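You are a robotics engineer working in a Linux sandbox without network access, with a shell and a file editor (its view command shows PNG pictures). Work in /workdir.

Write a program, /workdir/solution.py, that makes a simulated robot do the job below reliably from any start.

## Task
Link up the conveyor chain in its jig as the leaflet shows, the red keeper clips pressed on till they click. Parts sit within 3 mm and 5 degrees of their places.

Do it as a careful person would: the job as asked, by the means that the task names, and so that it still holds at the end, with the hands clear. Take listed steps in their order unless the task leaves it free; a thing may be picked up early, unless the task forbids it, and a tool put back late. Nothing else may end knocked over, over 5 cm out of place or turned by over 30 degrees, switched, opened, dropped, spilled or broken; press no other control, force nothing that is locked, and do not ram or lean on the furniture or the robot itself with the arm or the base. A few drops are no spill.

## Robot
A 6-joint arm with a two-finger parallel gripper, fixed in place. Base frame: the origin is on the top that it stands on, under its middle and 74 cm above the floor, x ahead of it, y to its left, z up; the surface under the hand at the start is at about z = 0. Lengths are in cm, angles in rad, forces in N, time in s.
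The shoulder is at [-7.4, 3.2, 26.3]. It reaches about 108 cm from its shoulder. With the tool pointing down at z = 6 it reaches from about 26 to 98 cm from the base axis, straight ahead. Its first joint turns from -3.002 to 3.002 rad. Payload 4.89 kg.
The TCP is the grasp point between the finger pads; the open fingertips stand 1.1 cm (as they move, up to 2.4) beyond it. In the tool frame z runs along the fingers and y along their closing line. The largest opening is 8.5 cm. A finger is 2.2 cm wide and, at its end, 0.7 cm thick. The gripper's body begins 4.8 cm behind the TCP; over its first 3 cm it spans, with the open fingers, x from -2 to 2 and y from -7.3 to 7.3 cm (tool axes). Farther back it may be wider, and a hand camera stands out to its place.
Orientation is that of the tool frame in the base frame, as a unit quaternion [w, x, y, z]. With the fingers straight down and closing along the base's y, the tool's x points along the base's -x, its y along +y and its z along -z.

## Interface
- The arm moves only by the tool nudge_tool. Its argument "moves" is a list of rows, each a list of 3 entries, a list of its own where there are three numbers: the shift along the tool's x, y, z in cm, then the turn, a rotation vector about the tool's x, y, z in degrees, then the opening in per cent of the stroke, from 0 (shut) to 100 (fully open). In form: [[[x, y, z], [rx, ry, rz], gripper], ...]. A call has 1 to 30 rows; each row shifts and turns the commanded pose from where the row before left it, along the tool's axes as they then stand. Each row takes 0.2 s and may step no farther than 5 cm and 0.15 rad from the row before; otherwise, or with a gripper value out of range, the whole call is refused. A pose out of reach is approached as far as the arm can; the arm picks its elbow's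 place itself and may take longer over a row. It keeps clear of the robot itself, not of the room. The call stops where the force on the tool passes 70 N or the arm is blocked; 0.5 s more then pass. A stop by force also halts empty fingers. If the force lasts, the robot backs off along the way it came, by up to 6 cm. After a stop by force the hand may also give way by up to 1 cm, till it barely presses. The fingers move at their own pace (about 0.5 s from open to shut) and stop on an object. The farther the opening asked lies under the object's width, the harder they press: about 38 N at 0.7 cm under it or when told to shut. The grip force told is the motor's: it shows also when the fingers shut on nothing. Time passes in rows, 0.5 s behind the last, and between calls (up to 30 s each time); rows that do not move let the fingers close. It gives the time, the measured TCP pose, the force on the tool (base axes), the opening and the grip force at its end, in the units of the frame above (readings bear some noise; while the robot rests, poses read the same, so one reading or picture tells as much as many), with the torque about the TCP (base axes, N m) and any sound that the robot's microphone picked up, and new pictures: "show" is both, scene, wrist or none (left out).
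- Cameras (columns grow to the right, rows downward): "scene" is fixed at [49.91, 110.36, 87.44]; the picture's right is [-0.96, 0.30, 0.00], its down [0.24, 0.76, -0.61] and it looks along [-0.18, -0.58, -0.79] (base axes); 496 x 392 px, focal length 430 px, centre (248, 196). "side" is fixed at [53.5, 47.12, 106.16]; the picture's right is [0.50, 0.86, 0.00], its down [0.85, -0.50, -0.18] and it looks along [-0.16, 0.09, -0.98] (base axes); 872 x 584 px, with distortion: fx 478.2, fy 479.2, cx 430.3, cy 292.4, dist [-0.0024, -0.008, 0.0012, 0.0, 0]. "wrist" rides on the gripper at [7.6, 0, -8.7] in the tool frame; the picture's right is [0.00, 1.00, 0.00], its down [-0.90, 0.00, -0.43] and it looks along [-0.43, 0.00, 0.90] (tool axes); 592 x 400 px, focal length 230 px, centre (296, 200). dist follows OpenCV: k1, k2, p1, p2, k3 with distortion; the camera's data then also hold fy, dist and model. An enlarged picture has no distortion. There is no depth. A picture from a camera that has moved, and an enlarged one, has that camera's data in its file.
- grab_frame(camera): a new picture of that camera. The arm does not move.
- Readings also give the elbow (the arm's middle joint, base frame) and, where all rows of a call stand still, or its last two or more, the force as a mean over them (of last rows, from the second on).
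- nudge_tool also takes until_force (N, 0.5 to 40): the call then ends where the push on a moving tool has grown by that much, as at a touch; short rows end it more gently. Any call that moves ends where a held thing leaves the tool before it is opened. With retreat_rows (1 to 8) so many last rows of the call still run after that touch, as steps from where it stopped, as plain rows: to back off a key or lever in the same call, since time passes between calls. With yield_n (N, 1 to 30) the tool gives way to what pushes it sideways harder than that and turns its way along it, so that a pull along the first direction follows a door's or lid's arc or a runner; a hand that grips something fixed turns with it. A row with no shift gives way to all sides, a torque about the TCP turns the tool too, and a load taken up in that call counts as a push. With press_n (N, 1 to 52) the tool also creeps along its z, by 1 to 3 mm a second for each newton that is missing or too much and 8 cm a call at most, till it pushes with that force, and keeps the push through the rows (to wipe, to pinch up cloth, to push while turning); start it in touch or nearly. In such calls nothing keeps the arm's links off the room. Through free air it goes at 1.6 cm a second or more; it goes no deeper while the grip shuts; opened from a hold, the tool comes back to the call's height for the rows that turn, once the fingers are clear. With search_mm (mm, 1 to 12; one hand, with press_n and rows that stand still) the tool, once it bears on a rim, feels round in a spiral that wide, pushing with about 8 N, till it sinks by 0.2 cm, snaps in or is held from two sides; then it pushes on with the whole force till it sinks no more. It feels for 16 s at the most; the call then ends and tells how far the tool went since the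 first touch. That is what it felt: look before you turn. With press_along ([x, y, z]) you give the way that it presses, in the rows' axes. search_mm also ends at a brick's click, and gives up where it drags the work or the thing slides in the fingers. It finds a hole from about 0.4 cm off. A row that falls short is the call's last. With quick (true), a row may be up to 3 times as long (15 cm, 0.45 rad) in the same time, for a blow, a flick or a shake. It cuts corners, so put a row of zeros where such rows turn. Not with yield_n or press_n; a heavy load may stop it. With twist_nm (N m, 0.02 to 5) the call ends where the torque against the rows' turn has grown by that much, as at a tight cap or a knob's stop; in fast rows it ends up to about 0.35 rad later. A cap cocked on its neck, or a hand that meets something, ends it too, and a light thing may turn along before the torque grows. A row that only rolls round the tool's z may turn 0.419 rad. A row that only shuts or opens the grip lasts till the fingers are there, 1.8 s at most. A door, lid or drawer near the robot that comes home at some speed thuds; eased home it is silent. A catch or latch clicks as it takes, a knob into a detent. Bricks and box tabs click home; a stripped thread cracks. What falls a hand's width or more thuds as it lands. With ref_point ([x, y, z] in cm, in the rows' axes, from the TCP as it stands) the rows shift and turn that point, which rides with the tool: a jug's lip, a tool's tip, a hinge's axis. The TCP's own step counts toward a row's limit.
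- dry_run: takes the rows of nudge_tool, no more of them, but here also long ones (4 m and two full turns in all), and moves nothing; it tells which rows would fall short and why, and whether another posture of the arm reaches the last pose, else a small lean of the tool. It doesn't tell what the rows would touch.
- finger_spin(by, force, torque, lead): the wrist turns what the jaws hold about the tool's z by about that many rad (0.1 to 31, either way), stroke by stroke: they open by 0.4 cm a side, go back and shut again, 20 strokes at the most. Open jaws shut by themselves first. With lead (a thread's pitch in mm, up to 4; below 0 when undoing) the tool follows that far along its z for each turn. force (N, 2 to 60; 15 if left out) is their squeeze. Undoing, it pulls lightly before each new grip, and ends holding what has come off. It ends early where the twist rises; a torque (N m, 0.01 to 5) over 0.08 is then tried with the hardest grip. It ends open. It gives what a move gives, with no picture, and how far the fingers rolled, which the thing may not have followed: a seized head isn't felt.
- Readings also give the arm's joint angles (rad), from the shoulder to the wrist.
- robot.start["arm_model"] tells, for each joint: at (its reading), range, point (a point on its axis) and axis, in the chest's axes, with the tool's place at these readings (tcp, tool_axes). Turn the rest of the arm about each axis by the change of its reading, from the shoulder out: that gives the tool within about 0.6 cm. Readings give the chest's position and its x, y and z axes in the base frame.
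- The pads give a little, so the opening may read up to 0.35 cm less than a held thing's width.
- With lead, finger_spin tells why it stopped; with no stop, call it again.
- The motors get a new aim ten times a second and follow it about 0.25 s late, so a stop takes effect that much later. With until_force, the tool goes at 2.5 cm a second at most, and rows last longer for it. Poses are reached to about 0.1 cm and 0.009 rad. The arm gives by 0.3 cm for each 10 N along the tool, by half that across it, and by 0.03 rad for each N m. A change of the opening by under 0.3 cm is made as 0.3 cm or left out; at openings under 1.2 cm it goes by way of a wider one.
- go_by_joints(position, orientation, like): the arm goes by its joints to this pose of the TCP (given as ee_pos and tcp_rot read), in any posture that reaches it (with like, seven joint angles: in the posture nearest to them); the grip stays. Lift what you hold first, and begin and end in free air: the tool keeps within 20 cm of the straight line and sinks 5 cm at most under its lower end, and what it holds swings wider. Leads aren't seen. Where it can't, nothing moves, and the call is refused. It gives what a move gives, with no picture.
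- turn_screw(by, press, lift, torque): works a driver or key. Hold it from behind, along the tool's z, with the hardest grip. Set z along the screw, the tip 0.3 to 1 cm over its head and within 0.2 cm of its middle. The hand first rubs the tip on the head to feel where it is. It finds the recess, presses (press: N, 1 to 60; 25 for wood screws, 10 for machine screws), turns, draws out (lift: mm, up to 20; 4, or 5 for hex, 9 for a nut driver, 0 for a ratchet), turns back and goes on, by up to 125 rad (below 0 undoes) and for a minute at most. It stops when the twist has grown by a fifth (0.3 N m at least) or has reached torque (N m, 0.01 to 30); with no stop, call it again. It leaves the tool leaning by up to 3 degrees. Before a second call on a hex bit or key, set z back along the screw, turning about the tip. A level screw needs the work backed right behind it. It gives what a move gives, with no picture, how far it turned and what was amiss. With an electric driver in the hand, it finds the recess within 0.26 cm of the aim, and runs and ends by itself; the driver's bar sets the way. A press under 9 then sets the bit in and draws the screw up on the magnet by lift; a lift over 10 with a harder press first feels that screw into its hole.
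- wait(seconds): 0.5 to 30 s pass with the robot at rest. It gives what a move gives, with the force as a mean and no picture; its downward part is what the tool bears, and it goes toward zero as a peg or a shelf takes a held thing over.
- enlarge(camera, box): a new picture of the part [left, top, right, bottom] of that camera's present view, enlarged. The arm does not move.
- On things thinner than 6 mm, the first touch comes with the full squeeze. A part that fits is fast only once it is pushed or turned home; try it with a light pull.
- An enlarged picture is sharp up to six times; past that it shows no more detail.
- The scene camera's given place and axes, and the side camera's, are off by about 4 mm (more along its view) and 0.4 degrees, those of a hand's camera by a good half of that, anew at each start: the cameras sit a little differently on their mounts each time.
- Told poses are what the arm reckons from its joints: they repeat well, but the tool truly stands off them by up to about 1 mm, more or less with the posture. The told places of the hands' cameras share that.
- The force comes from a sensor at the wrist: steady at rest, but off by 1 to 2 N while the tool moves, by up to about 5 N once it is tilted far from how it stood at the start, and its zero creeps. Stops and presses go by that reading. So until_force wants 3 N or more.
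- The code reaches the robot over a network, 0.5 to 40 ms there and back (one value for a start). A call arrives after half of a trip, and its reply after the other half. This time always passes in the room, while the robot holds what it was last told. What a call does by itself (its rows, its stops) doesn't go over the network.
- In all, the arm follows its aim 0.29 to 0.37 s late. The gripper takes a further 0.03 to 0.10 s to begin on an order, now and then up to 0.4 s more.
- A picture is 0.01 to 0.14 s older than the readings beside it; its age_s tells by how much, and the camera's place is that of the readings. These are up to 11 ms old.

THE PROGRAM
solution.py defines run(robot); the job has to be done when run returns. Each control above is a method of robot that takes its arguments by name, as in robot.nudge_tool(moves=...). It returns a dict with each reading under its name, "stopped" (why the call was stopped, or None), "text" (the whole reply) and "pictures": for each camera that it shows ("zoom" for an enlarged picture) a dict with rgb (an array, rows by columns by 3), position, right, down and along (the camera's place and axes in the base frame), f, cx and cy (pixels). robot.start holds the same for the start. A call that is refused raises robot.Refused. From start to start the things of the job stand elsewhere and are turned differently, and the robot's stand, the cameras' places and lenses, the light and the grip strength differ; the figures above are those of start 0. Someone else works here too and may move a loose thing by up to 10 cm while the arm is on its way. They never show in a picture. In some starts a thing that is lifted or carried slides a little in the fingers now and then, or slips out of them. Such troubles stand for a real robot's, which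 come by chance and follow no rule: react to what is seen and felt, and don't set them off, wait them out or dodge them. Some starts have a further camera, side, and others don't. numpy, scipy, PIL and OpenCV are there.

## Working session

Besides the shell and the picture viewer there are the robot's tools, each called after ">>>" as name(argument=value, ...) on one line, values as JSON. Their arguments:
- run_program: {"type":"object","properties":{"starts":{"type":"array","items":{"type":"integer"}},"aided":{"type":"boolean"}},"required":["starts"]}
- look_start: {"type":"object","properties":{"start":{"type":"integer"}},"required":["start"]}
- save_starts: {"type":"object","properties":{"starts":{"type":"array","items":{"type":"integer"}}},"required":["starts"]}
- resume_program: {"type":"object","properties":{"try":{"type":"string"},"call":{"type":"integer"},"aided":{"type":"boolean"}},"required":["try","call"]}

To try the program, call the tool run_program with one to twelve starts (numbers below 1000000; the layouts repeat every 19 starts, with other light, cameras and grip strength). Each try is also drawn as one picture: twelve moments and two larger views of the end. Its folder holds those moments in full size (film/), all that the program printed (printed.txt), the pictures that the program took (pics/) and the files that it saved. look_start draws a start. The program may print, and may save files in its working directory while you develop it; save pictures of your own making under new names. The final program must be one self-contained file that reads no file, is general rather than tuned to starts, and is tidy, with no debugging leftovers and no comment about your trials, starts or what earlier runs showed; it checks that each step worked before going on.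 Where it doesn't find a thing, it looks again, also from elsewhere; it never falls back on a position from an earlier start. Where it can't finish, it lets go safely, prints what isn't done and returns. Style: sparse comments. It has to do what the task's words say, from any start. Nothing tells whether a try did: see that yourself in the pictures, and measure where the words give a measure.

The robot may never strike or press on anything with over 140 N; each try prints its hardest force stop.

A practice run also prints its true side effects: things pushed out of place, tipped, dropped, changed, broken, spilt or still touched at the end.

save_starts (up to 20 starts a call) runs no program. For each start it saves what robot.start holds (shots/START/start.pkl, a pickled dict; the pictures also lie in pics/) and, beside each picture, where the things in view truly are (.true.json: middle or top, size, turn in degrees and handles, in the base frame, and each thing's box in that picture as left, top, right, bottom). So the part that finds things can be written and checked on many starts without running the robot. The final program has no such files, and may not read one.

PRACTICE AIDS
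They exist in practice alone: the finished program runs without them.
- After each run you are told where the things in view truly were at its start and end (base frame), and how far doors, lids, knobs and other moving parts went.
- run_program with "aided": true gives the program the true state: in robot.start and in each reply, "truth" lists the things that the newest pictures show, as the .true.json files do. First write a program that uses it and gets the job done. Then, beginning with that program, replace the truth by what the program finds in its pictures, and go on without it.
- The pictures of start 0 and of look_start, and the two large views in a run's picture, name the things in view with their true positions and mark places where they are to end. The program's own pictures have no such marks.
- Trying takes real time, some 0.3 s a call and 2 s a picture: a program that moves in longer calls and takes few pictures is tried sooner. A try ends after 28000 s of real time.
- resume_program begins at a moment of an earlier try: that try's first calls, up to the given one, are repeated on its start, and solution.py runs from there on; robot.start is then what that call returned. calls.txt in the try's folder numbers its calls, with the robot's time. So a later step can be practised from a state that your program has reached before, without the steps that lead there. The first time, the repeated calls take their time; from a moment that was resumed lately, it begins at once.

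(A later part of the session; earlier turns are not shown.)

View /workdir/tmp/end47.png

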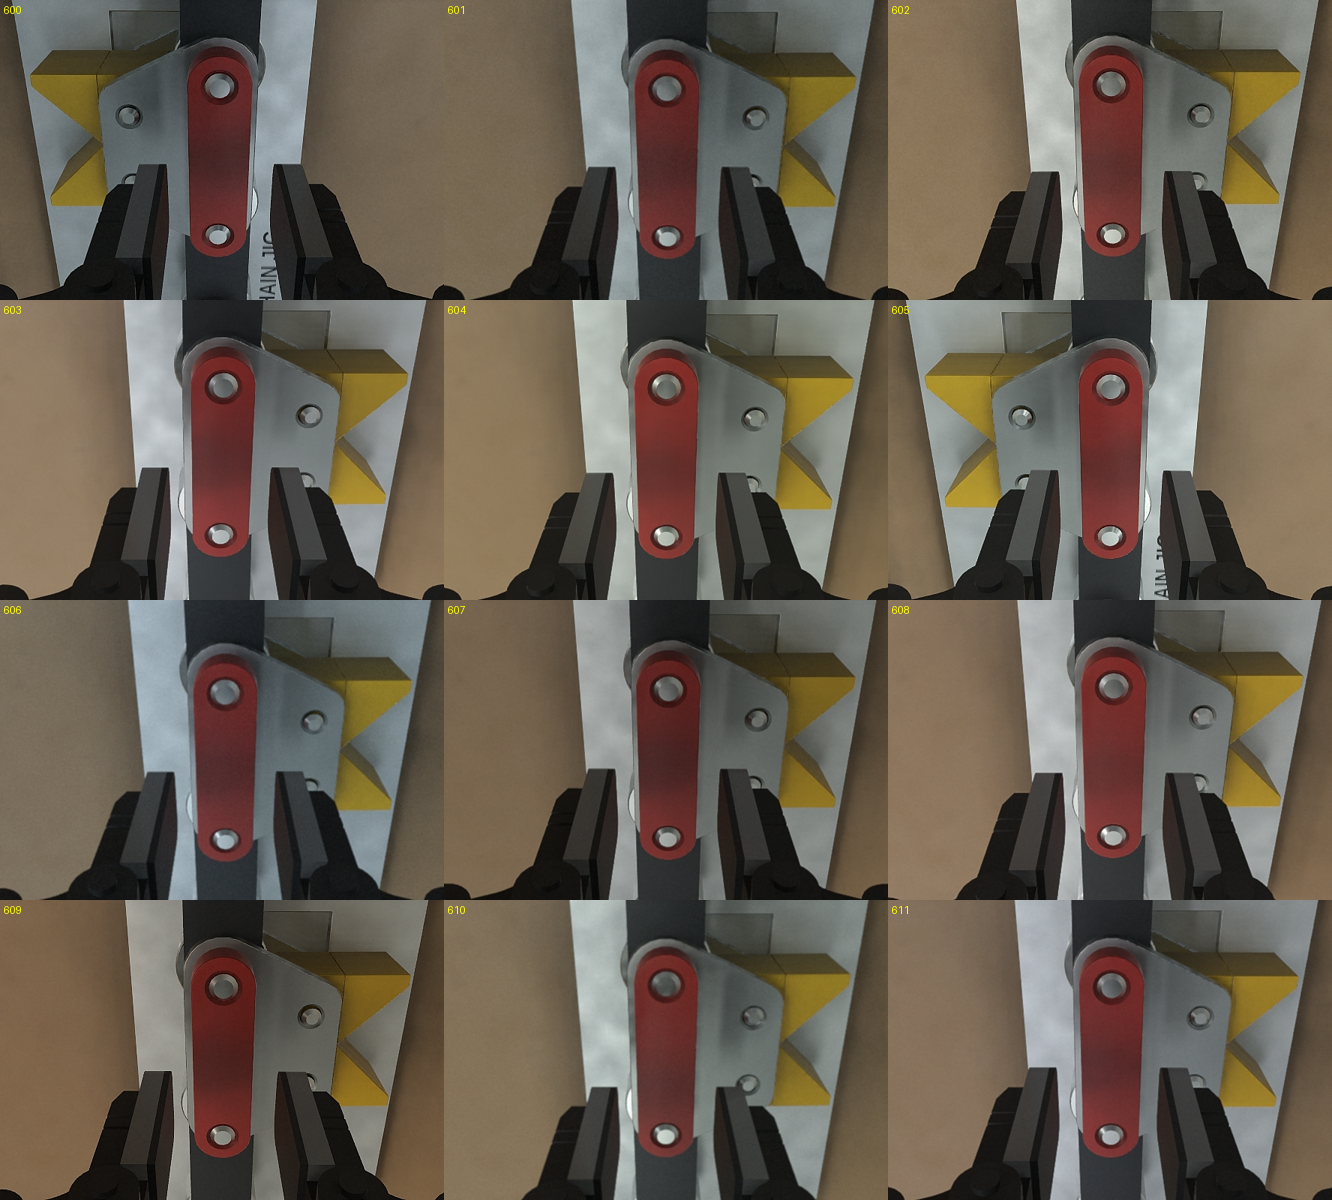

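>>> run_program(starts=[612,613,614,615,616,617,618,619,620,621,622,623])

```text
start 612: the program ran to its end; ended at 646 s after 365 calls; force stops 0; side effects: none; picture: runs/048_start612/film.png
truly, at the start (base frame, cm): wide pin link middle [37.2, -31.6, 2.1], turned -168.0 degrees; wide side plate middle [60.5, -2.5, 1.4], turned -45.0 degrees; narrow pin link middle [55.8, 18.2, 2.1], turned 1.0 degrees; narrow side plate middle [67.5, -10.6, 1.4], turned -46.0 degrees; wide pin link middle [46.5, 7.8, 2.1], turned 62.0 degrees; wide side plate middle [75.3, -17.3, 1.4], turned -45.0 degrees; black roller link middle [69.8, -41.5, 1.2], turned 106.0 degrees; black roller link middle [66.4, -52.2, 1.2], turned 174.0 degrees; black roller link middle [50.4, -27.9, 1.2], turned 96.0 degrees; black roller link middle [82.4, -37.4, 1.2], turned -121.0 degrees; yellow vee carrier middle [29.8, -18.7, 1.2], turned -39.0 degrees; yellow vee carrier middle [84.7, -26.6, 1.2], turned -170.0 degrees; red keeper clip middle [70.7, -3.7, 0.5], turned -63.0 degrees; red keeper clip middle [38.8, 2.5, 0.5], turned 8.0 degrees; red keeper clip middle [59.9, -36.6, 0.5], turned 84.0 degrees
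truly, at the end (base frame, cm): wide pin link middle [66.4, -25.8, 2.9], turned -45.0 degrees; wide side plate middle [52.0, -11.4, 3.8], turned -45.0 degrees; narrow pin link middle [58.3, -19.5, 2.9], turned 135.0 degrees; narrow side plate middle [58.3, -19.5, 3.8], turned 135.0 degrees; wide pin link middle [52.0, -11.4, 2.9], turned -45.0 degrees; wide side plate middle [66.4, -25.8, 3.8], turned -45.0 degrees; black roller link middle [61.9, -23.0, 2.4], turned 135.0 degrees; black roller link middle [69.1, -30.2, 2.4], turned 135.0 degrees; black roller link middle [54.7, -15.9, 2.4], turned 135.0 degrees; black roller link middle [47.5, -8.7, 2.4], turned -45.0 degrees; yellow vee carrier middle [53.7, -9.6, 2.4], turned -45.0 degrees; yellow vee carrier middle [68.1, -24.1, 2.4], turned -45.0 degrees; red keeper clip middle [65.5, -26.6, 4.5], turned -45.0 degrees; red keeper clip middle [51.1, -12.3, 4.5], turned -45.0 degrees; red keeper clip middle [58.3, -19.5, 4.5], turned 135.0 degrees; leaflet middle [83.0, 3.8, 13.3], turned -44.0 degrees
wide pin link: the fingers met something on the way down
The chain is linked up and its three clips are on.

start 613: the program ran to its end; ended at 725 s after 423 calls; force stops 0; side effects: none; picture: runs/048_start613/film.png
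truly, at the start (base frame, cm): wide pin link middle [35.8, 50.4, 2.1], turned 169.0 degrees; wide side plate middle [8.1, 44.2, 1.4], turned 92.0 degrees; narrow pin link middle [32.7, 33.4, 2.1], turned 64.0 degrees; narrow side plate middle [10.2, 55.0, 1.4], turned 90.0 degrees; wide pin link middle [10.6, 22.3, 2.1], turned 170.0 degrees; wide side plate middle [9.0, 65.5, 1.4], turned 90.0 degrees; black roller link middle [8.7, 89.0, 1.2], turned 16.0 degrees; black roller link middle [26.5, 81.9, 1.2], turned -117.0 degrees; black roller link middle [3.1, 61.8, 1.2], turned -86.0 degrees; black roller link middle [29.1, 90.7, 1.2], turned -155.0 degrees; yellow vee carrier middle [10.2, 32.1, 1.2], turned 39.0 degrees; yellow vee carrier middle [4.1, 76.2, 1.2], turned 114.0 degrees; red keeper clip middle [33.0, 40.7, 0.5], turned -169.0 degrees; red keeper clip middle [47.4, 75.0, 0.5], turned 118.0 degrees; red keeper clip middle [33.8, 68.9, 0.5], turned 34.0 degrees; leaflet middle [-10.7, 55.5, 13.3], turned 92.0 degrees
truly, at the end (base frame, cm): wide pin link middle [21.3, 44.9, 2.9], turned 90.0 degrees; wide side plate middle [21.2, 44.8, 3.8], turned 90.0 degrees; narrow pin link middle [22.5, 55.0, 2.9], turned -90.0 degrees; narrow side plate middle [22.6, 55.0, 3.8], turned 90.0 degrees; wide pin link middle [21.3, 65.2, 2.9], turned 90.0 degrees; wide side plate middle [21.3, 65.2, 3.8], turned 90.0 degrees; black roller link middle [22.5, 39.8, 2.4], turned -90.0 degrees; black roller link middle [22.6, 60.1, 2.4], turned -90.0 degrees; black roller link middle [22.5, 49.9, 2.4], turned -91.0 degrees; black roller link middle [22.5, 70.3, 2.4], turned 90.0 degrees; yellow vee carrier middle [18.8, 44.8, 2.4], turned 90.0 degrees; yellow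 vee carrier middle [18.9, 65.2, 2.4], turned 90.0 degrees; red keeper clip middle [22.5, 44.9, 4.5], turned -90.0 degrees; red keeper clip middle [22.6, 65.2, 4.5], turned 90.0 degrees; red keeper clip middle [22.5, 55.0, 4.5], turned 90.0 degrees; leaflet middle [-10.7, 55.5, 13.3], turned 92.0 degrees
roller link: stopped in row 5: the held thing left the tool
The chain is linked up and its three clips are on.

start 614: the program ran to its end; ended at 648 s after 386 calls; force stops 0; side effects: none; picture: runs/048_start614/film.png
truly, at the start (base frame, cm): wide pin link middle [32.3, -30.9, 2.1], turned -92.0 degrees; wide side plate middle [44.5, 1.0, 1.4], turned 0.0 degrees; narrow pin link middle [38.1, -23.6, 2.1], turned -96.0 degrees; narrow side plate middle [53.5, 1.6, 1.4], turned 2.0 degrees; wide pin link middle [28.3, -7.8, 2.1], turned -119.0 degrees; wide side plate middle [65.5, 1.0, 1.4], turned 0.0 degrees; black roller link middle [80.0, -31.6, 1.2], turned -115.0 degrees; black roller link middle [77.4, -21.3, 1.2], turned -11.0 degrees; black roller link middle [88.4, -16.3, 1.2], turned 4.0 degrees; black roller link middle [86.3, -1.4, 1.2], turned -64.0 degrees; yellow vee carrier middle [32.4, 4.0, 1.2], turned -156.0 degrees; yellow vee carrier middle [85.2, 10.5, 1.2], turned 36.0 degrees; red keeper clip middle [65.3, -34.1, 0.5], turned 83.0 degrees; red keeper clip middle [74.5, 0.5, 0.5], turned 121.0 degrees; red keeper clip middle [47.3, -25.8, 0.5], turned 162.0 degrees; leaflet middle [51.4, 21.1, 13.3], turned 0.0 degrees
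truly, at the end (base frame, cm): wide pin link middle [44.9, -11.3, 2.9], turned 0.0 degrees; wide side plate middle [44.8, -11.3, 3.8], turned 0.0 degrees; narrow pin link middle [55.0, -12.6, 2.9], turned 180.0 degrees; narrow side plate middle [55.0, -12.6, 3.8], turned 0.0 degrees; wide pin link middle [65.1, -11.3, 2.9], turned 0.0 degrees; wide side plate middle [65.2, -11.3, 3.8], turned 0.0 degrees; black roller link middle [49.9, -12.6, 2.4], turned -180.0 degrees; black roller link middle [60.0, -12.5, 2.4], turned 1.0 degrees; black roller link middle [39.8, -12.5, 2.4], turned 0.0 degrees; black roller link middle [70.2, -12.5, 2.4], turned 180.0 degrees; yellow vee carrier middle [65.1, -8.8, 2.4], turned 0.0 degrees; yellow vee carrier middle [44.9, -8.9, 2.4], turned 0.0 degrees; red keeper clip middle [44.9, -12.6, 4.5], turned 180.0 degrees; red keeper clip middle [65.2, -12.5, 4.5], turned -180.0 degrees; red keeper clip middle [55.0, -12.6, 4.5], turned 180.0 degrees; leaflet middle [51.4, 21.1, 13.3], turned 0.0 degrees
The chain is linked up and its three clips are on.

start 615: the program ran to its end; ended at 861 s after 503 calls; force stops 0; side effects: none; picture: runs/048_start615/film.png
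truly, at the start (base frame, cm): wide pin link middle [42.7, 36.5, 2.1], turned 21.0 degrees; wide side plate middle [8.9, 44.6, 1.4], turned 85.0 degrees; narrow pin link middle [26.2, 27.4, 2.1], turned 102.0 degrees; narrow side plate middle [10.5, 54.7, 1.4], turned 90.0 degrees; wide pin link middle [9.4, 32.5, 2.1], turned 157.0 degrees; wide side plate middle [8.5, 65.5, 1.4], turned 81.0 degrees; black roller link middle [42.1, 84.2, 1.2], turned -96.0 degrees; black roller link middle [14.6, 81.1, 1.2], turned 42.0 degrees; black roller link middle [10.8, 93.3, 1.2], turned -8.0 degrees; black roller link middle [25.0, 90.4, 1.2], turned -65.0 degrees; yellow vee carrier middle [-5.0, 27.7, 1.2], turned -62.0 degrees; yellow vee carrier middle [34.1, 61.5, 1.2], turned -113.0 degrees; red keeper clip middle [31.3, 39.9, 0.5], turned 39.0 degrees; red keeper clip middle [31.9, 49.2, 0.5], turned 23.0 degrees; red keeper clip middle [49.0, 63.4, 0.5], turned -147.0 degrees; leaflet middle [-9.9, 55.0, 13.3], turned 90.0 degrees
truly, at the end (base frame, cm): wide pin link middle [21.3, 65.2, 2.9], turned 90.0 degrees; wide side plate middle [21.2, 44.8, 3.8], turned 90.0 degrees; narrow pin link middle [22.5, 55.0, 2.9], turned 90.0 degrees; narrow side plate middle [22.5, 55.0, 3.8], turned 90.0 degrees; wide pin link middle [21.3, 44.8, 2.9], turned 90.0 degrees; wide side plate middle [21.3, 65.2, 3.8], turned 90.0 degrees; black roller link middle [22.5, 39.7, 2.4], turned -90.0 degrees; black roller link middle [22.5, 49.9, 2.4], turned 89.0 degrees; black roller link middle [22.5, 70.3, 2.4], turned -90.0 degrees; black roller link middle [22.5, 60.1, 2.4], turned -91.0 degrees; yellow vee carrier middle [18.9, 65.2, 2.4], turned 90.0 degrees; yellow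 vee carrier middle [18.8, 44.8, 2.4], turned 91.0 degrees; red keeper clip middle [22.5, 44.8, 4.5], turned 90.0 degrees; red keeper clip middle [22.5, 55.0, 4.5], turned 90.0 degrees; red keeper clip middle [22.5, 65.2, 4.5], turned -90.0 degrees; leaflet middle [-9.9, 55.0, 13.3], turned 90.0 degrees
roller link: stopped in row 5: the held thing left the tool
roller link: stopped in row 5: the held thing left the tool
roller link: stopped in row 6: the held thing left the tool
narrow side plate: stopped in row 5: the held thing left the tool
The chain is linked up and its three clips are on.

start 616: the program ran to its end; ended at 568 s after 349 calls; force stops 0; side effects: none; picture: runs/048_start616/film.png
truly, at the start (base frame, cm): wide pin link middle [42.0, 7.4, 2.1], turned 120.0 degrees; wide side plate middle [60.5, -2.5, 1.4], turned -45.0 degrees; narrow pin link middle [35.5, -0.9, 2.1], turned 12.0 degrees; narrow side plate middle [67.1, -8.5, 1.4], turned -43.0 degrees; wide pin link middle [50.3, 18.0, 2.1], turned 126.0 degrees; wide side plate middle [75.3, -17.3, 1.4], turned -45.0 degrees; black roller link middle [76.6, -55.2, 1.2], turned -131.0 degrees; black roller link middle [44.8, -37.0, 1.2], turned -143.0 degrees; black roller link middle [63.0, -49.9, 1.2], turned -127.0 degrees; black roller link middle [89.9, -35.0, 1.2], turned 10.0 degrees; yellow vee carrier middle [53.8, 5.7, 1.2], turned -43.0 degrees; yellow vee carrier middle [76.3, -43.2, 1.2], turned -40.0 degrees; red keeper clip middle [52.1, -30.1, 0.5], turned 128.0 degrees; red keeper clip middle [43.7, -22.1, 0.5], turned -47.0 degrees; red keeper clip middle [60.0, -43.7, 0.5], turned -98.0 degrees
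truly, at the end (base frame, cm): wide pin link middle [52.0, -11.4, 2.9], turned -45.0 degrees; wide side plate middle [52.0, -11.4, 3.8], turned -45.0 degrees; narrow pin link middle [58.3, -19.5, 2.9], turned 135.0 degrees; narrow side plate middle [58.3, -19.5, 3.8], turned 135.0 degrees; wide pin link middle [66.4, -25.8, 2.9], turned -45.0 degrees; wide side plate middle [66.4, -25.8, 3.8], turned -45.0 degrees; black roller link middle [69.1, -30.3, 2.4], turned -45.0 degrees; black roller link middle [54.7, -15.9, 2.4], turned 135.0 degrees; black roller link middle [61.9, -23.1, 2.4], turned -45.0 degrees; black roller link middle [47.5, -8.7, 2.4], turned -46.0 degrees; yellow vee carrier middle [53.7, -9.7, 2.4], turned -45.0 degrees; yellow vee carrier middle [68.1, -24.0, 2.4], turned -45.0 degrees; red keeper clip middle [58.3, -19.5, 4.5], turned 135.0 degrees; red keeper clip middle [51.1, -12.3, 4.5], turned -45.0 degrees; red keeper clip middle [65.5, -26.7, 4.5], turned -45.0 degrees; leaflet middle [80.7, 2.8, 13.3], turned -47.0 degrees
The chain is linked up and its three clips are on.

start 617: the program ran to its end; ended at 891 s after 490 calls; force stops 0; side effects: none; picture: runs/048_start617/film.png
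truly, at the start (base frame, cm): wide pin link middle [52.6, 3.2, 2.1], turned -61.0 degrees; wide side plate middle [60.5, -2.5, 1.4], turned -45.0 degrees; narrow pin link middle [40.6, -28.3, 2.1], turned -118.0 degrees; narrow side plate middle [66.4, -9.2, 1.4], turned -45.0 degrees; wide pin link middle [40.1, 4.1, 2.1], turned -119.0 degrees; wide side plate middle [73.9, -16.6, 1.4], turned -43.0 degrees; black roller link middle [48.7, -34.0, 1.2], turned -169.0 degrees; black roller link middle [68.3, -41.7, 1.2], turned 145.0 degrees; black roller link middle [81.8, -52.2, 1.2], turned -100.0 degrees; black roller link middle [86.4, -39.7, 1.2], turned -112.0 degrees; yellow vee carrier middle [48.8, 16.7, 1.2], turned -78.0 degrees; yellow vee carrier middle [93.1, -29.0, 1.2], turned -68.0 degrees; red keeper clip middle [47.8, -22.1, 0.5], turned 37.0 degrees; red keeper clip middle [31.6, -10.3, 0.5], turned -171.0 degrees; red keeper clip middle [82.2, -33.6, 0.5], turned -130.0 degrees; leaflet middle [78.0, 1.9, 13.3], turned -45.0 degrees
truly, at the end (base frame, cm): wide pin link middle [52.0, -11.4, 2.9], turned -45.0 degrees; wide side plate middle [52.0, -11.4, 3.8], turned -45.0 degrees; narrow pin link middle [58.4, -19.4, 2.9], turned -45.0 degrees; narrow side plate middle [58.4, -19.4, 3.8], turned 135.0 degrees; wide pin link middle [66.4, -25.8, 2.9], turned -45.0 degrees; wide side plate middle [66.4, -25.8, 3.8], turned -45.0 degrees; black roller link middle [54.8, -15.9, 2.4], turned -44.0 degrees; black roller link middle [61.9, -23.0, 2.4], turned 135.0 degrees; black roller link middle [69.1, -30.2, 2.4], turned -45.0 degrees; black roller link middle [47.6, -8.7, 2.4], turned -46.0 degrees; yellow vee carrier middle [53.7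, -9.7, 2.4], turned -45.0 degrees; yellow vee carrier middle [68.1, -24.1, 2.4], turned 135.0 degrees; red keeper clip middle [58.4, -19.4, 4.5], turned 135.0 degrees; red keeper clip middle [65.5, -26.6, 4.5], turned 135.0 degrees; red keeper clip middle [51.2, -12.3, 4.5], turned -44.0 degrees; leaflet middle [78.0, 1.9, 13.3], turned -45.0 degrees
wide pin link: stopped in row 6: the held thing left the tool
vee carrier: stopped in row 9: the held thing left the tool
vee carrier: stopped in row 5: the held thing left the tool
The chain is linked up and its three clips are on.

start 618: the program ran to its end; ended at 691 s after 414 calls; force stops 0; side effects: none; picture: runs/048_start618/film.png
truly, at the start (base frame, cm): wide pin link middle [2.3, 38.2, 2.1], turned -78.0 degrees; wide side plate middle [2.1, 61.3, 1.4], turned 40.0 degrees; narrow pin link middle [14.7, 39.0, 2.1], turned 92.0 degrees; narrow side plate middle [10.3, 68.0, 1.4], turned 54.0 degrees; wide pin link middle [-7.2, 43.7, 2.1], turned 72.0 degrees; wide side plate middle [17.6, 75.5, 1.4], turned 40.0 degrees; black roller link middle [47.8, 61.9, 1.2], turned 91.0 degrees; black roller link middle [53.4, 73.8, 1.2], turned 83.0 degrees; black roller link middle [40.2, 70.9, 1.2], turned -116.0 degrees; black roller link middle [35.2, 81.5, 1.2], turned -101.0 degrees; yellow vee carrier middle [-10.1, 52.8, 1.2], turned 62.0 degrees; yellow vee carrier middle [29.9, 91.1, 1.2], turned -59.0 degrees; red keeper clip middle [23.2, 51.7, 0.5], turned -20.0 degrees; red keeper clip middle [29.9, 47.5, 0.5], turned 76.0 degrees; red keeper clip middle [6.0, 70.9, 0.5], turned 48.0 degrees
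truly, at the end (base frame, cm): wide pin link middle [11.4, 52.0, 2.9], turned 45.0 degrees; wide side plate middle [11.4, 52.0, 3.8], turned 45.0 degrees; narrow pin link middle [19.5, 58.3, 2.9], turned -135.0 degrees; narrow side plate middle [19.5, 58.3, 3.8], turned 45.0 degrees; wide pin link middle [25.8, 66.4, 2.9], turned 45.0 degrees; wide side plate middle [25.7, 66.4, 3.8], turned 45.0 degrees; black roller link middle [15.9, 54.7, 2.4], turned -136.0 degrees; black roller link middle [30.2, 69.1, 2.4], turned 45.0 degrees; black roller link middle [8.7, 47.6, 2.4], turned -135.0 degrees; black roller link middle [23.0, 61.9, 2.4], turned -134.0 degrees; yellow vee carrier middle [9.6, 53.7, 2.4], turned 45.0 degrees; yellow vee carrier middle [24.0, 68.1, 2.4], turned 45.0 degrees; red keeper clip middle [19.5, 58.3, 4.5], turned 45.0 degrees; red keeper clip middle [12.3, 51.2, 4.5], turned 45.0 degrees; red keeper clip middle [26.6, 65.6, 4.5], turned 45.0 degrees; leaflet middle [-4.2, 80.7, 13.3], turned 46.0 degrees
The chain is linked up and its three clips are on.

start 619: the program ran to its end; ended at 662 s after 392 calls; force stops 0; side effects: none; picture: runs/048_start619/film.png
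truly, at the start (base frame, cm): wide pin link middle [76.8, -12.6, 2.1], turned -75.0 degrees; wide side plate middle [65.5, -41.0, 1.4], turned -180.0 degrees; narrow pin link middle [87.7, -18.9, 2.1], turned 89.0 degrees; narrow side plate middle [55.1, -39.1, 1.4], turned -178.0 degrees; wide pin link middle [87.2, -28.1, 2.1], turned -177.0 degrees; wide side plate middle [44.4, -41.6, 1.4], turned 175.0 degrees; black roller link middle [19.1, -45.5, 1.2], turned -9.0 degrees; black roller link middle [49.7, -17.2, 1.2], turned 98.0 degrees; black roller link middle [35.7, 3.2, 1.2], turned -92.0 degrees; black roller link middle [29.9, -39.3, 1.2], turned -76.0 degrees; yellow vee carrier middle [85.6, -35.9, 1.2], turned 96.0 degrees; yellow vee carrier middle [24.0, -52.1, 1.2], turned 122.0 degrees; red keeper clip middle [78.1, -23.6, 0.5], turned 162.0 degrees; red keeper clip middle [56.7, -17.6, 0.5], turned -91.0 degrees; red keeper clip middle [67.7, -20.9, 0.5], turned -179.0 degrees; leaflet middle [54.3, -56.9, 13.3], turned -177.0 degrees
truly, at the end (base frame, cm): wide pin link middle [44.8, -28.7, 2.9], turned 180.0 degrees; wide side plate middle [65.2, -28.8, 3.8], turned 180.0 degrees; narrow pin link middle [55.0, -27.5, 2.9], turned 180.0 degrees; narrow side plate middle [55.0, -27.6, 3.8], turned 180.0 degrees; wide pin link middle [65.2, -28.8, 2.9], turned -180.0 degrees; wide side plate middle [44.8, -28.7, 3.8], turned -180.0 degrees; black roller link middle [39.7, -27.5, 2.4], turned 0.0 degrees; black roller link middle [60.1, -27.5, 2.4], turned -180.0 degrees; black roller link middle [70.2, -27.5, 2.4], turned 180.0 degrees; black roller link middle [49.9, -27.5, 2.4], turned -1.0 degrees; yellow vee carrier middle [65.2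, -31.2, 2.4], turned -180.0 degrees; yellow vee carrier middle [44.8, -31.1, 2.4], turned 180.0 degrees; red keeper clip middle [44.8, -27.5, 4.5], turned 180.0 degrees; red keeper clip middle [55.0, -27.5, 4.5], turned 180.0 degrees; red keeper clip middle [65.2, -27.5, 4.5], turned -180.0 degrees; leaflet middle [54.3, -56.9, 13.3], turned -177.0 degrees
roller link: stopped in row 9: the held thing left the tool
roller link: the grip missed
The chain is linked up and its three clips are on.

start 620: the program ran to its end; ended at 607 s after 377 calls; force stops 0; side effects: none; picture: runs/048_start620/film.png
truly, at the start (base frame, cm): wide pin link middle [38.9, -23.4, 2.1], turned -160.0 degrees; wide side plate middle [44.5, 1.0, 1.4], turned 0.0 degrees; narrow pin link middle [33.6, -36.2, 2.1], turned 176.0 degrees; narrow side plate middle [54.8, 0.1, 1.4], turned 2.0 degrees; wide pin link middle [27.3, -0.6, 2.1], turned 68.0 degrees; wide side plate middle [65.5, 1.0, 1.4], turned 0.0 degrees; black roller link middle [82.7, -7.9, 1.2], turned -30.0 degrees; black roller link middle [59.6, -28.7, 1.2], turned -67.0 degrees; black roller link middle [89.0, -28.6, 1.2], turned -105.0 degrees; black roller link middle [69.0, -42.1, 1.2], turned -135.0 degrees; yellow vee carrier middle [35.0, 4.5, 1.2], turned 0.0 degrees; yellow vee carrier middle [79.7, -28.1, 1.2], turned -93.0 degrees; red keeper clip middle [58.6, -19.3, 0.5], turned 65.0 degrees; red keeper clip middle [48.2, -23.2, 0.5], turned 55.0 degrees; red keeper clip middle [68.6, -29.1, 0.5], turned -28.0 degrees
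truly, at the end (base frame, cm): wide pin link middle [44.8, -11.3, 2.9], turned 1.0 degrees; wide side plate middle [44.8, -11.3, 3.8], turned 0.0 degrees; narrow pin link middle [55.0, -12.5, 2.9], turned -1.0 degrees; narrow side plate middle [55.0, -12.5, 3.8], turned 0.0 degrees; wide pin link middle [65.2, -11.3, 2.9], turned 0.0 degrees; wide side plate middle [65.2, -11.3, 3.8], turned 0.0 degrees; black roller link middle [60.1, -12.5, 2.4], turned 0.0 degrees; black roller link middle [49.9, -12.5, 2.4], turned 0.0 degrees; black roller link middle [70.3, -12.5, 2.4], turned -179.0 degrees; black roller link middle [39.7, -12.5, 2.4], turned 180.0 degrees; yellow vee carrier middle [44.8, -8.8, 2.4], turned 0.0 degrees; yellow vee carrier middle [65.2, -8.9, 2.4], turned 0.0 degrees; red keeper clip middle [55.0, -12.5, 4.5], turned -1.0 degrees; red keeper clip middle [44.8, -12.5, 4.5], turned 0.0 degrees; red keeper clip middle [65.2, -12.5, 4.5], turned 0.0 degrees; leaflet middle [51.2, 18.6, 13.3], turned -1.0 degrees
The chain is linked up and its three clips are on.

start 621: the program ran to its end; ended at 894 s after 495 calls; force stops 0; side effects: none; picture: runs/048_start621/film.png
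truly, at the start (base frame, cm): wide pin link middle [45.7, -44.6, 2.1], turned 22.0 degrees; wide side plate middle [44.2, -3.7, 1.4], turned -2.0 degrees; narrow pin link middle [35.2, 10.4, 2.1], turned -30.0 degrees; narrow side plate middle [55.1, -4.3, 1.4], turned 4.0 degrees; wide pin link middle [34.2, -5.0, 2.1], turned -130.0 degrees; wide side plate middle [65.5, -4.0, 1.4], turned 0.0 degrees; black roller link middle [80.9, -34.0, 1.2], turned -123.0 degrees; black roller link middle [72.6, 1.6, 1.2], turned 2.0 degrees; black roller link middle [84.5, -17.6, 1.2], turned 131.0 degrees; black roller link middle [78.2, -8.3, 1.2], turned 0.0 degrees; yellow vee carrier middle [23.2, -4.7, 1.2], turned 102.0 degrees; yellow vee carrier middle [89.0, -4.0, 1.2], turned 94.0 degrees; red keeper clip middle [66.3, -24.3, 0.5], turned 8.0 degrees; red keeper clip middle [43.7, -28.4, 0.5], turned -164.0 degrees; red keeper clip middle [59.6, -39.0, 0.5], turned 110.0 degrees; leaflet middle [64.8, 15.6, 13.3], turned 1.0 degrees
truly, at the end (base frame, cm): wide pin link middle [44.9, -16.3, 2.9], turned 0.0 degrees; wide side plate middle [44.9, -16.3, 3.8], turned 0.0 degrees; narrow pin link middle [55.0, -17.5, 2.9], turned -180.0 degrees; narrow side plate middle [55.0, -17.6, 3.8], turned 0.0 degrees; wide pin link middle [65.2, -16.2, 2.9], turned 0.0 degrees; wide side plate middle [65.2, -16.2, 3.8], turned 0.0 degrees; black roller link middle [70.2, -17.5, 2.4], turned 180.0 degrees; black roller link middle [39.8, -17.5, 2.4], turned 0.0 degrees; black roller link middle [50.0, -17.5, 2.4], turned 0.0 degrees; black roller link middle [60.1, -17.5, 2.4], turned 1.0 degrees; yellow vee carrier middle [65.1, -13.8, 2.4], turned 1.0 degrees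; yellow vee carrier middle [44.9, -13.9, 2.4], turned 0.0 degrees; red keeper clip middle [55.0, -17.5, 4.5], turned 0.0 degrees; red keeper clip middle [44.9, -17.5, 4.5], turned -180.0 degrees; red keeper clip middle [65.2, -17.5, 4.5], turned -180.0 degrees; leaflet middle [64.8, 15.6, 13.3], turned 1.0 degrees
wide pin link: stopped in row 5: the held thing left the tool
roller link: stopped in row 5: the held thing left the tool
vee carrier: stopped in row 5: the held thing left the tool
The chain is linked up and its three clips are on.

start 622: the program ran to its end; ended at 714 s after 410 calls; force stops 0; side effects: none; picture: runs/048_start622/film.png
truly, at the start (base frame, cm): wide pin link middle [35.6, -1.0, 2.1], turned -23.0 degrees; wide side plate middle [60.8, -1.8, 1.4], turned -53.0 degrees; narrow pin link middle [43.9, -32.5, 2.1], turned -112.0 degrees; narrow side plate middle [67.0, -10.7, 1.4], turned -45.0 degrees; wide pin link middle [42.4, 8.2, 2.1], turned -18.0 degrees; wide side plate middle [75.3, -17.3, 1.4], turned -45.0 degrees; black roller link middle [48.5, -49.7, 1.2], turned 95.0 degrees; black roller link middle [85.3, -35.7, 1.2], turned 124.0 degrees; black roller link middle [66.0, -46.7, 1.2], turned -99.0 degrees; black roller link middle [96.7, -35.7, 1.2], turned 117.0 degrees; yellow vee carrier middle [53.1, 9.3, 1.2], turned -46.0 degrees; yellow vee carrier middle [93.7, -25.3, 1.2], turned -175.0 degrees; red keeper clip middle [35.6, -24.9, 0.5], turned 134.0 degrees; red keeper clip middle [55.6, -43.1, 0.5], turned 166.0 degrees; red keeper clip middle [61.5, -35.4, 0.5], turned 78.0 degrees; leaflet middle [80.0, 5.2, 13.3], turned -45.0 degrees
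truly, at the end (base frame, cm): wide pin link middle [66.4, -25.8, 2.9], turned -45.0 degrees; wide side plate middle [52.1, -11.4, 3.8], turned -45.0 degrees; narrow pin link middle [58.3, -19.5, 2.9], turned -44.0 degrees; narrow side plate middle [58.4, -19.5, 3.8], turned -45.0 degrees; wide pin link middle [52.1, -11.4, 2.9], turned -45.0 degrees; wide side plate middle [66.4, -25.8, 3.8], turned -45.0 degrees; black roller link middle [47.6, -8.7, 2.4], turned 136.0 degrees; black roller link middle [61.9, -23.1, 2.4], turned -46.0 degrees; black roller link middle [54.8, -15.9, 2.4], turned 135.0 degrees; black roller link middle [69.1, -30.2, 2.4], turned 136.0 degrees; yellow vee carrier middle [53.8, -9.7, 2.4], turned -45.0 degrees; yellow vee carrier middle [68.1, -24.0, 2.4], turned -45.0 degrees; red keeper clip middle [51.2, -12.3, 4.5], turned 135.0 degrees; red keeper clip middle [65.5, -26.7, 4.5], turned 135.0 degrees; red keeper clip middle [58.3, -19.5, 4.5], turned 136.0 degrees; leaflet middle [80.0, 5.2, 13.3], turned -45.0 degrees
roller link: stopped in row 5: the held thing left the tool
The chain is linked up and its three clips are on.

start 623: the program ran to its end; ended at 594 s after 373 calls; force stops 0; side effects: none; picture: runs/048_start623/film.png
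truly, at the start (base frame, cm): wide pin link middle [38.5, -28.3, 2.1], turned 8.0 degrees; wide side plate middle [44.8, -3.3, 1.4], turned -2.0 degrees; narrow pin link middle [54.6, -29.0, 2.1], turned 150.0 degrees; narrow side plate middle [54.5, -4.8, 1.4], turned 0.0 degrees; wide pin link middle [23.4, -7.0, 2.1], turned 63.0 degrees; wide side plate middle [65.5, -4.0, 1.4], turned 0.0 degrees; black roller link middle [88.5, -31.4, 1.2], turned -74.0 degrees; black roller link middle [66.3, -36.3, 1.2], turned -138.0 degrees; black roller link middle [77.4, -30.7, 1.2], turned 137.0 degrees; black roller link middle [84.1, -16.6, 1.2], turned 64.0 degrees; yellow vee carrier middle [29.2, -18.1, 1.2], turned -13.0 degrees; yellow vee carrier middle [81.3, -8.3, 1.2], turned 8.0 degrees; red keeper clip middle [34.3, -38.0, 0.5], turned 107.0 degrees; red keeper clip middle [67.6, -24.4, 0.5], turned 54.0 degrees; red keeper clip middle [46.0, -28.4, 0.5], turned 90.0 degrees
truly, at the end (base frame, cm): wide pin link middle [44.8, -16.3, 2.9], turned 0.0 degrees; wide side plate middle [44.8, -16.4, 3.8], turned 0.0 degrees; narrow pin link middle [55.0, -17.5, 2.9], turned 0.0 degrees; narrow side plate middle [55.0, -17.5, 3.8], turned 0.0 degrees; wide pin link middle [65.2, -16.3, 2.9], turned 0.0 degrees; wide side plate middle [65.2, -16.3, 3.8], turned 0.0 degrees; black roller link middle [70.3, -17.5, 2.4], turned -180.0 degrees; black roller link middle [49.9, -17.5, 2.4], turned 0.0 degrees; black roller link middle [60.1, -17.5, 2.4], turned -179.0 degrees; black roller link middle [39.7, -17.5, 2.4], turned 0.0 degrees; yellow vee carrier middle [44.8, -13.9, 2.4], turned 0.0 degrees; yellow vee carrier middle [65.2, -13.8, 2.4], turned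 0.0 degrees; red keeper clip middle [65.2, -17.5, 4.5], turned -180.0 degrees; red keeper clip middle [55.0, -17.5, 4.5], turned 0.0 degrees; red keeper clip middle [44.8, -17.6, 4.5], turned 180.0 degrees; leaflet middle [58.3, 13.8, 13.3], turned 3.0 degrees
The chain is linked up and its three clips are on.
```

```bash
cd /workdir && ls runs/048_start617/pics | wc -l; ls runs/048_start617/pics | grep png | tr '\n' ' ' | cut -c1-1800; python - <<'EOF'
from PIL import Image, ImageDraw
import glob, numpy as np
fs=sorted(glob.glob('/workdir/runs/048_start617/pics/*.png'))
sc=[]
for f in fs:
    a=np.asarray(Image.open(f).convert('RGB')).astype(float)
    y=((a[...,0]>1.0*a[...,1])&(a[...,1]>2.2*a[...,2]+10)).mean()
    sc.append(y)
print([(i,round(s,3)) for i,s in enumerate(sc) if s>0.008])
EOF
```

```text
166
000_scene.png 000_side.png 000_wrist.png 005_zoom.png 009_zoom.png 012_zoom.png 016_zoom.png 019_zoom.png 023_zoom.png 026_zoom.png 027_zoom.png 032_zoom.png 036_zoom.png 041_zoom.png 045_zoom.png 048_zoom.png 052_zoom.png 064_zoom.png 072_zoom.png 075_zoom.png 091_zoom.png 094_zoom.png 098_zoom.png 112_zoom.png 122_zoom.png 134_zoom.png 145_zoom.png 149_zoom.png 162_zoom.png 168_zoom.png 171_zoom.png 182_zoom.png 192_zoom.png 195_zoom.png 206_zoom.png 216_zoom.png 219_zoom.png 230_zoom.png 238_zoom.png 241_zoom.png 249_zoom.png 258_zoom.png 269_zoom.png 276_zoom.png 279_zoom.png 289_zoom.png 301_zoom.png 304_zoom.png 317_zoom.png 320_zoom.png 323_zoom.png 335_zoom.png 342_zoom.png 343_zoom.png 346_zoom.png 359_zoom.png 362_zoom.png 365_zoom.png 366_zoom.png 368_zoom.png 371_zoom.png 381_zoom.png 388_zoom.png 391_zoom.png 402_zoom.png 412_zoom.png 415_zoom.png 426_zoom.png 436_zoom.png 439_zoom.png 450_zoom.png 457_zoom.png 460_zoom.png 471_zoom.png 478_zoom.png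 481_zoom.png 492_zoom.png 500_zoom.png 503_zoom.png 510_zoom.png 520_zoom.png 530_zoom.png 537_zoom.png 
[(1, np.float64(0.01)), (11, np.float64(0.01)), (15, np.float64(0.011)), (16, np.float64(0.013)), (19, np.float64(0.013)), (27, np.float64(0.02)), (33, np.float64(0.009)), (36, np.float64(0.016)), (44, np.float64(0.013)), (45, np.float64(0.09)), (46, np.float64(0.262)), (47, np.float64(0.014)), (48, np.float64(0.019)), (49, np.float64(0.037)), (50, np.float64(0.019)), (51, np.float64(0.241)), (54, np.float64(0.013)), (56, np.float64(0.02)), (57, np.float64(0.03)), (60, np.float64(0.012)), (61, np.float64(0.09)), (62, np.float64(0.263)), (63, np.float64(0.019)), (66, np.float64(0.01)), (67, np.float64(0.018)), (68, np.float64(0.033)), (69, np.float64(0.011)), (70, np.float64(0.017)), (71, np.float64(0.031)), (75, np.float64(0.014)), (76, np.float64(0.016)), (77, np.float64(0.035)), (81, np.float64(0.016)), (82, np.float64(0.034))]
```

```bash
cd /workdir && python - <<'EOF'
from PIL import Image, ImageDraw
import glob
fs=sorted(glob.glob('/workdir/runs/048_start617/pics/*.png'))
M=Image.new('RGB',(592*2,400*3))
for k,(i,t) in enumerate([(45,'first carrier held'),(61,'second carrier held (after slips)'),(46,'first seated'),(62,'second seated'),(77,'clip -2'),(82,'clip +2')]):
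    im=Image.open(fs[i]).convert('RGB').resize((592,400))
    ImageDraw.Draw(im).text((4,4),t,fill=(0,255,255))
    M.paste(im,(592*(k%2),400*(k//2)))
M.save('/workdir/tmp/c617.png')
EOF
```

```text
(no output)
```

View /workdir/tmp/c617.png

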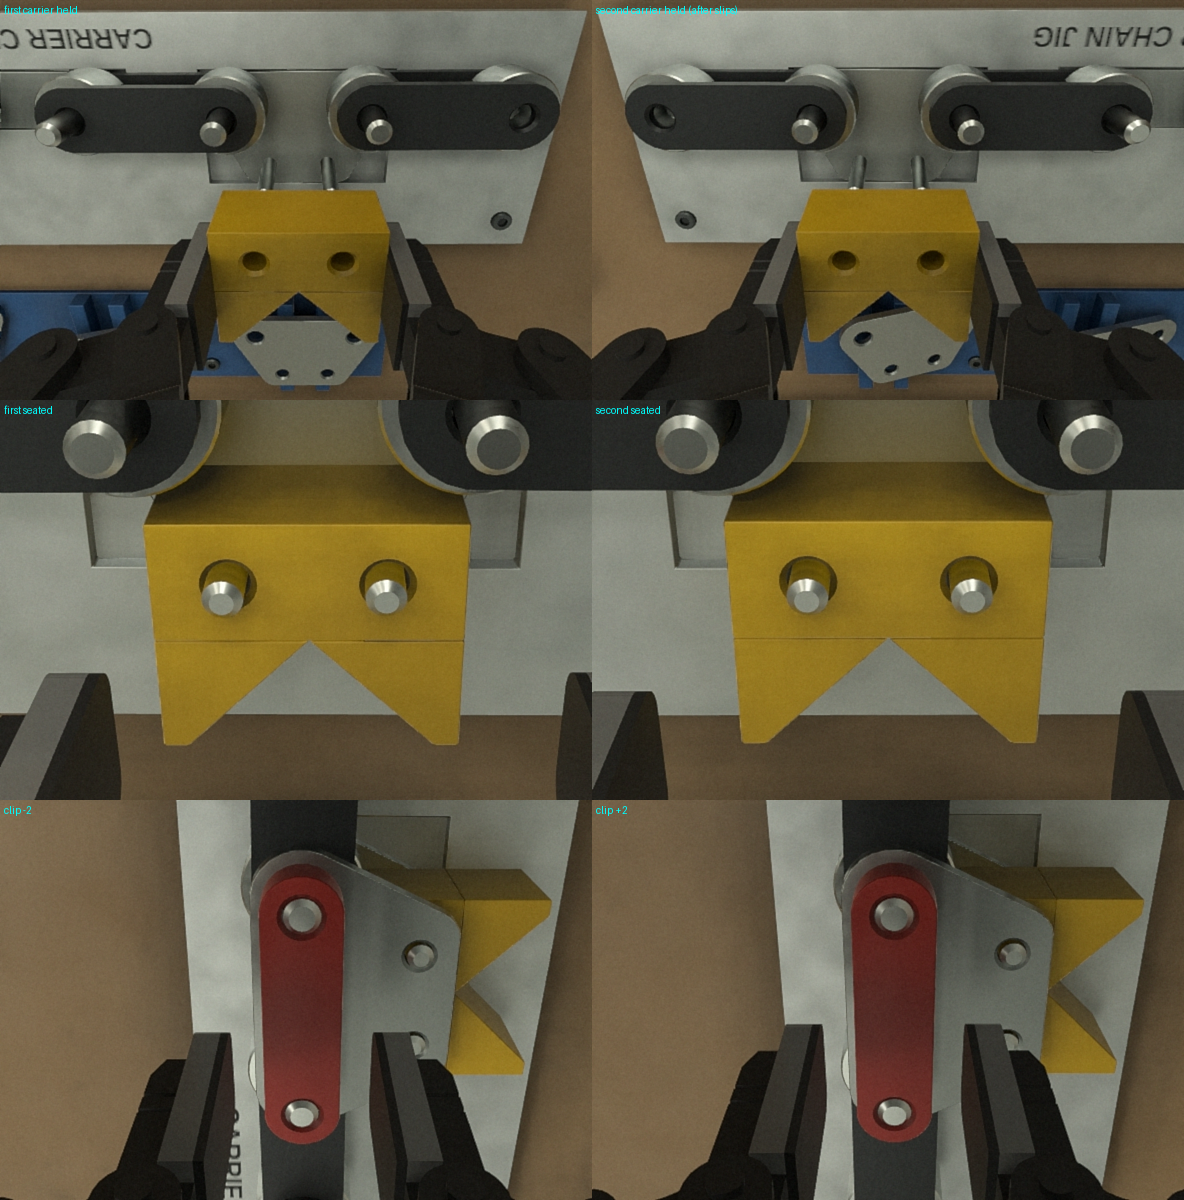

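```bash
cd /workdir && md5sum solution.py runs/047_start*/solution.py runs/048_start*/solution.py | cut -d' ' -f1 | sort | uniq -c
cat runs/04[78]_start*/printed.txt | sed 's/^[a-z ]*: //; s/stopped in row [0-9]*: //' | sort | uniq -c
echo "tries with slips:" $(grep -l "left the tool" runs/04[78]_start*/printed.txt | wc -l)
echo "clicks in the logged run of the same code:"; grep -h "  heard" runs/046_start*/log.txt | grep -c snap; grep -h "NOTHING" runs/046_start*/log.txt | wc -l
```

```text
     25 6101f0f28787c562a2239b376d0e15a6
     24 The chain is linked up and its three clips are on.
      2 it is no longer where it was
      1 none found that can be picked up
      1 the fingers met something on the way down
      2 the grip missed
     20 the held thing left the tool
tries with slips: 11
clicks in the logged run of the same code:
24
0
```

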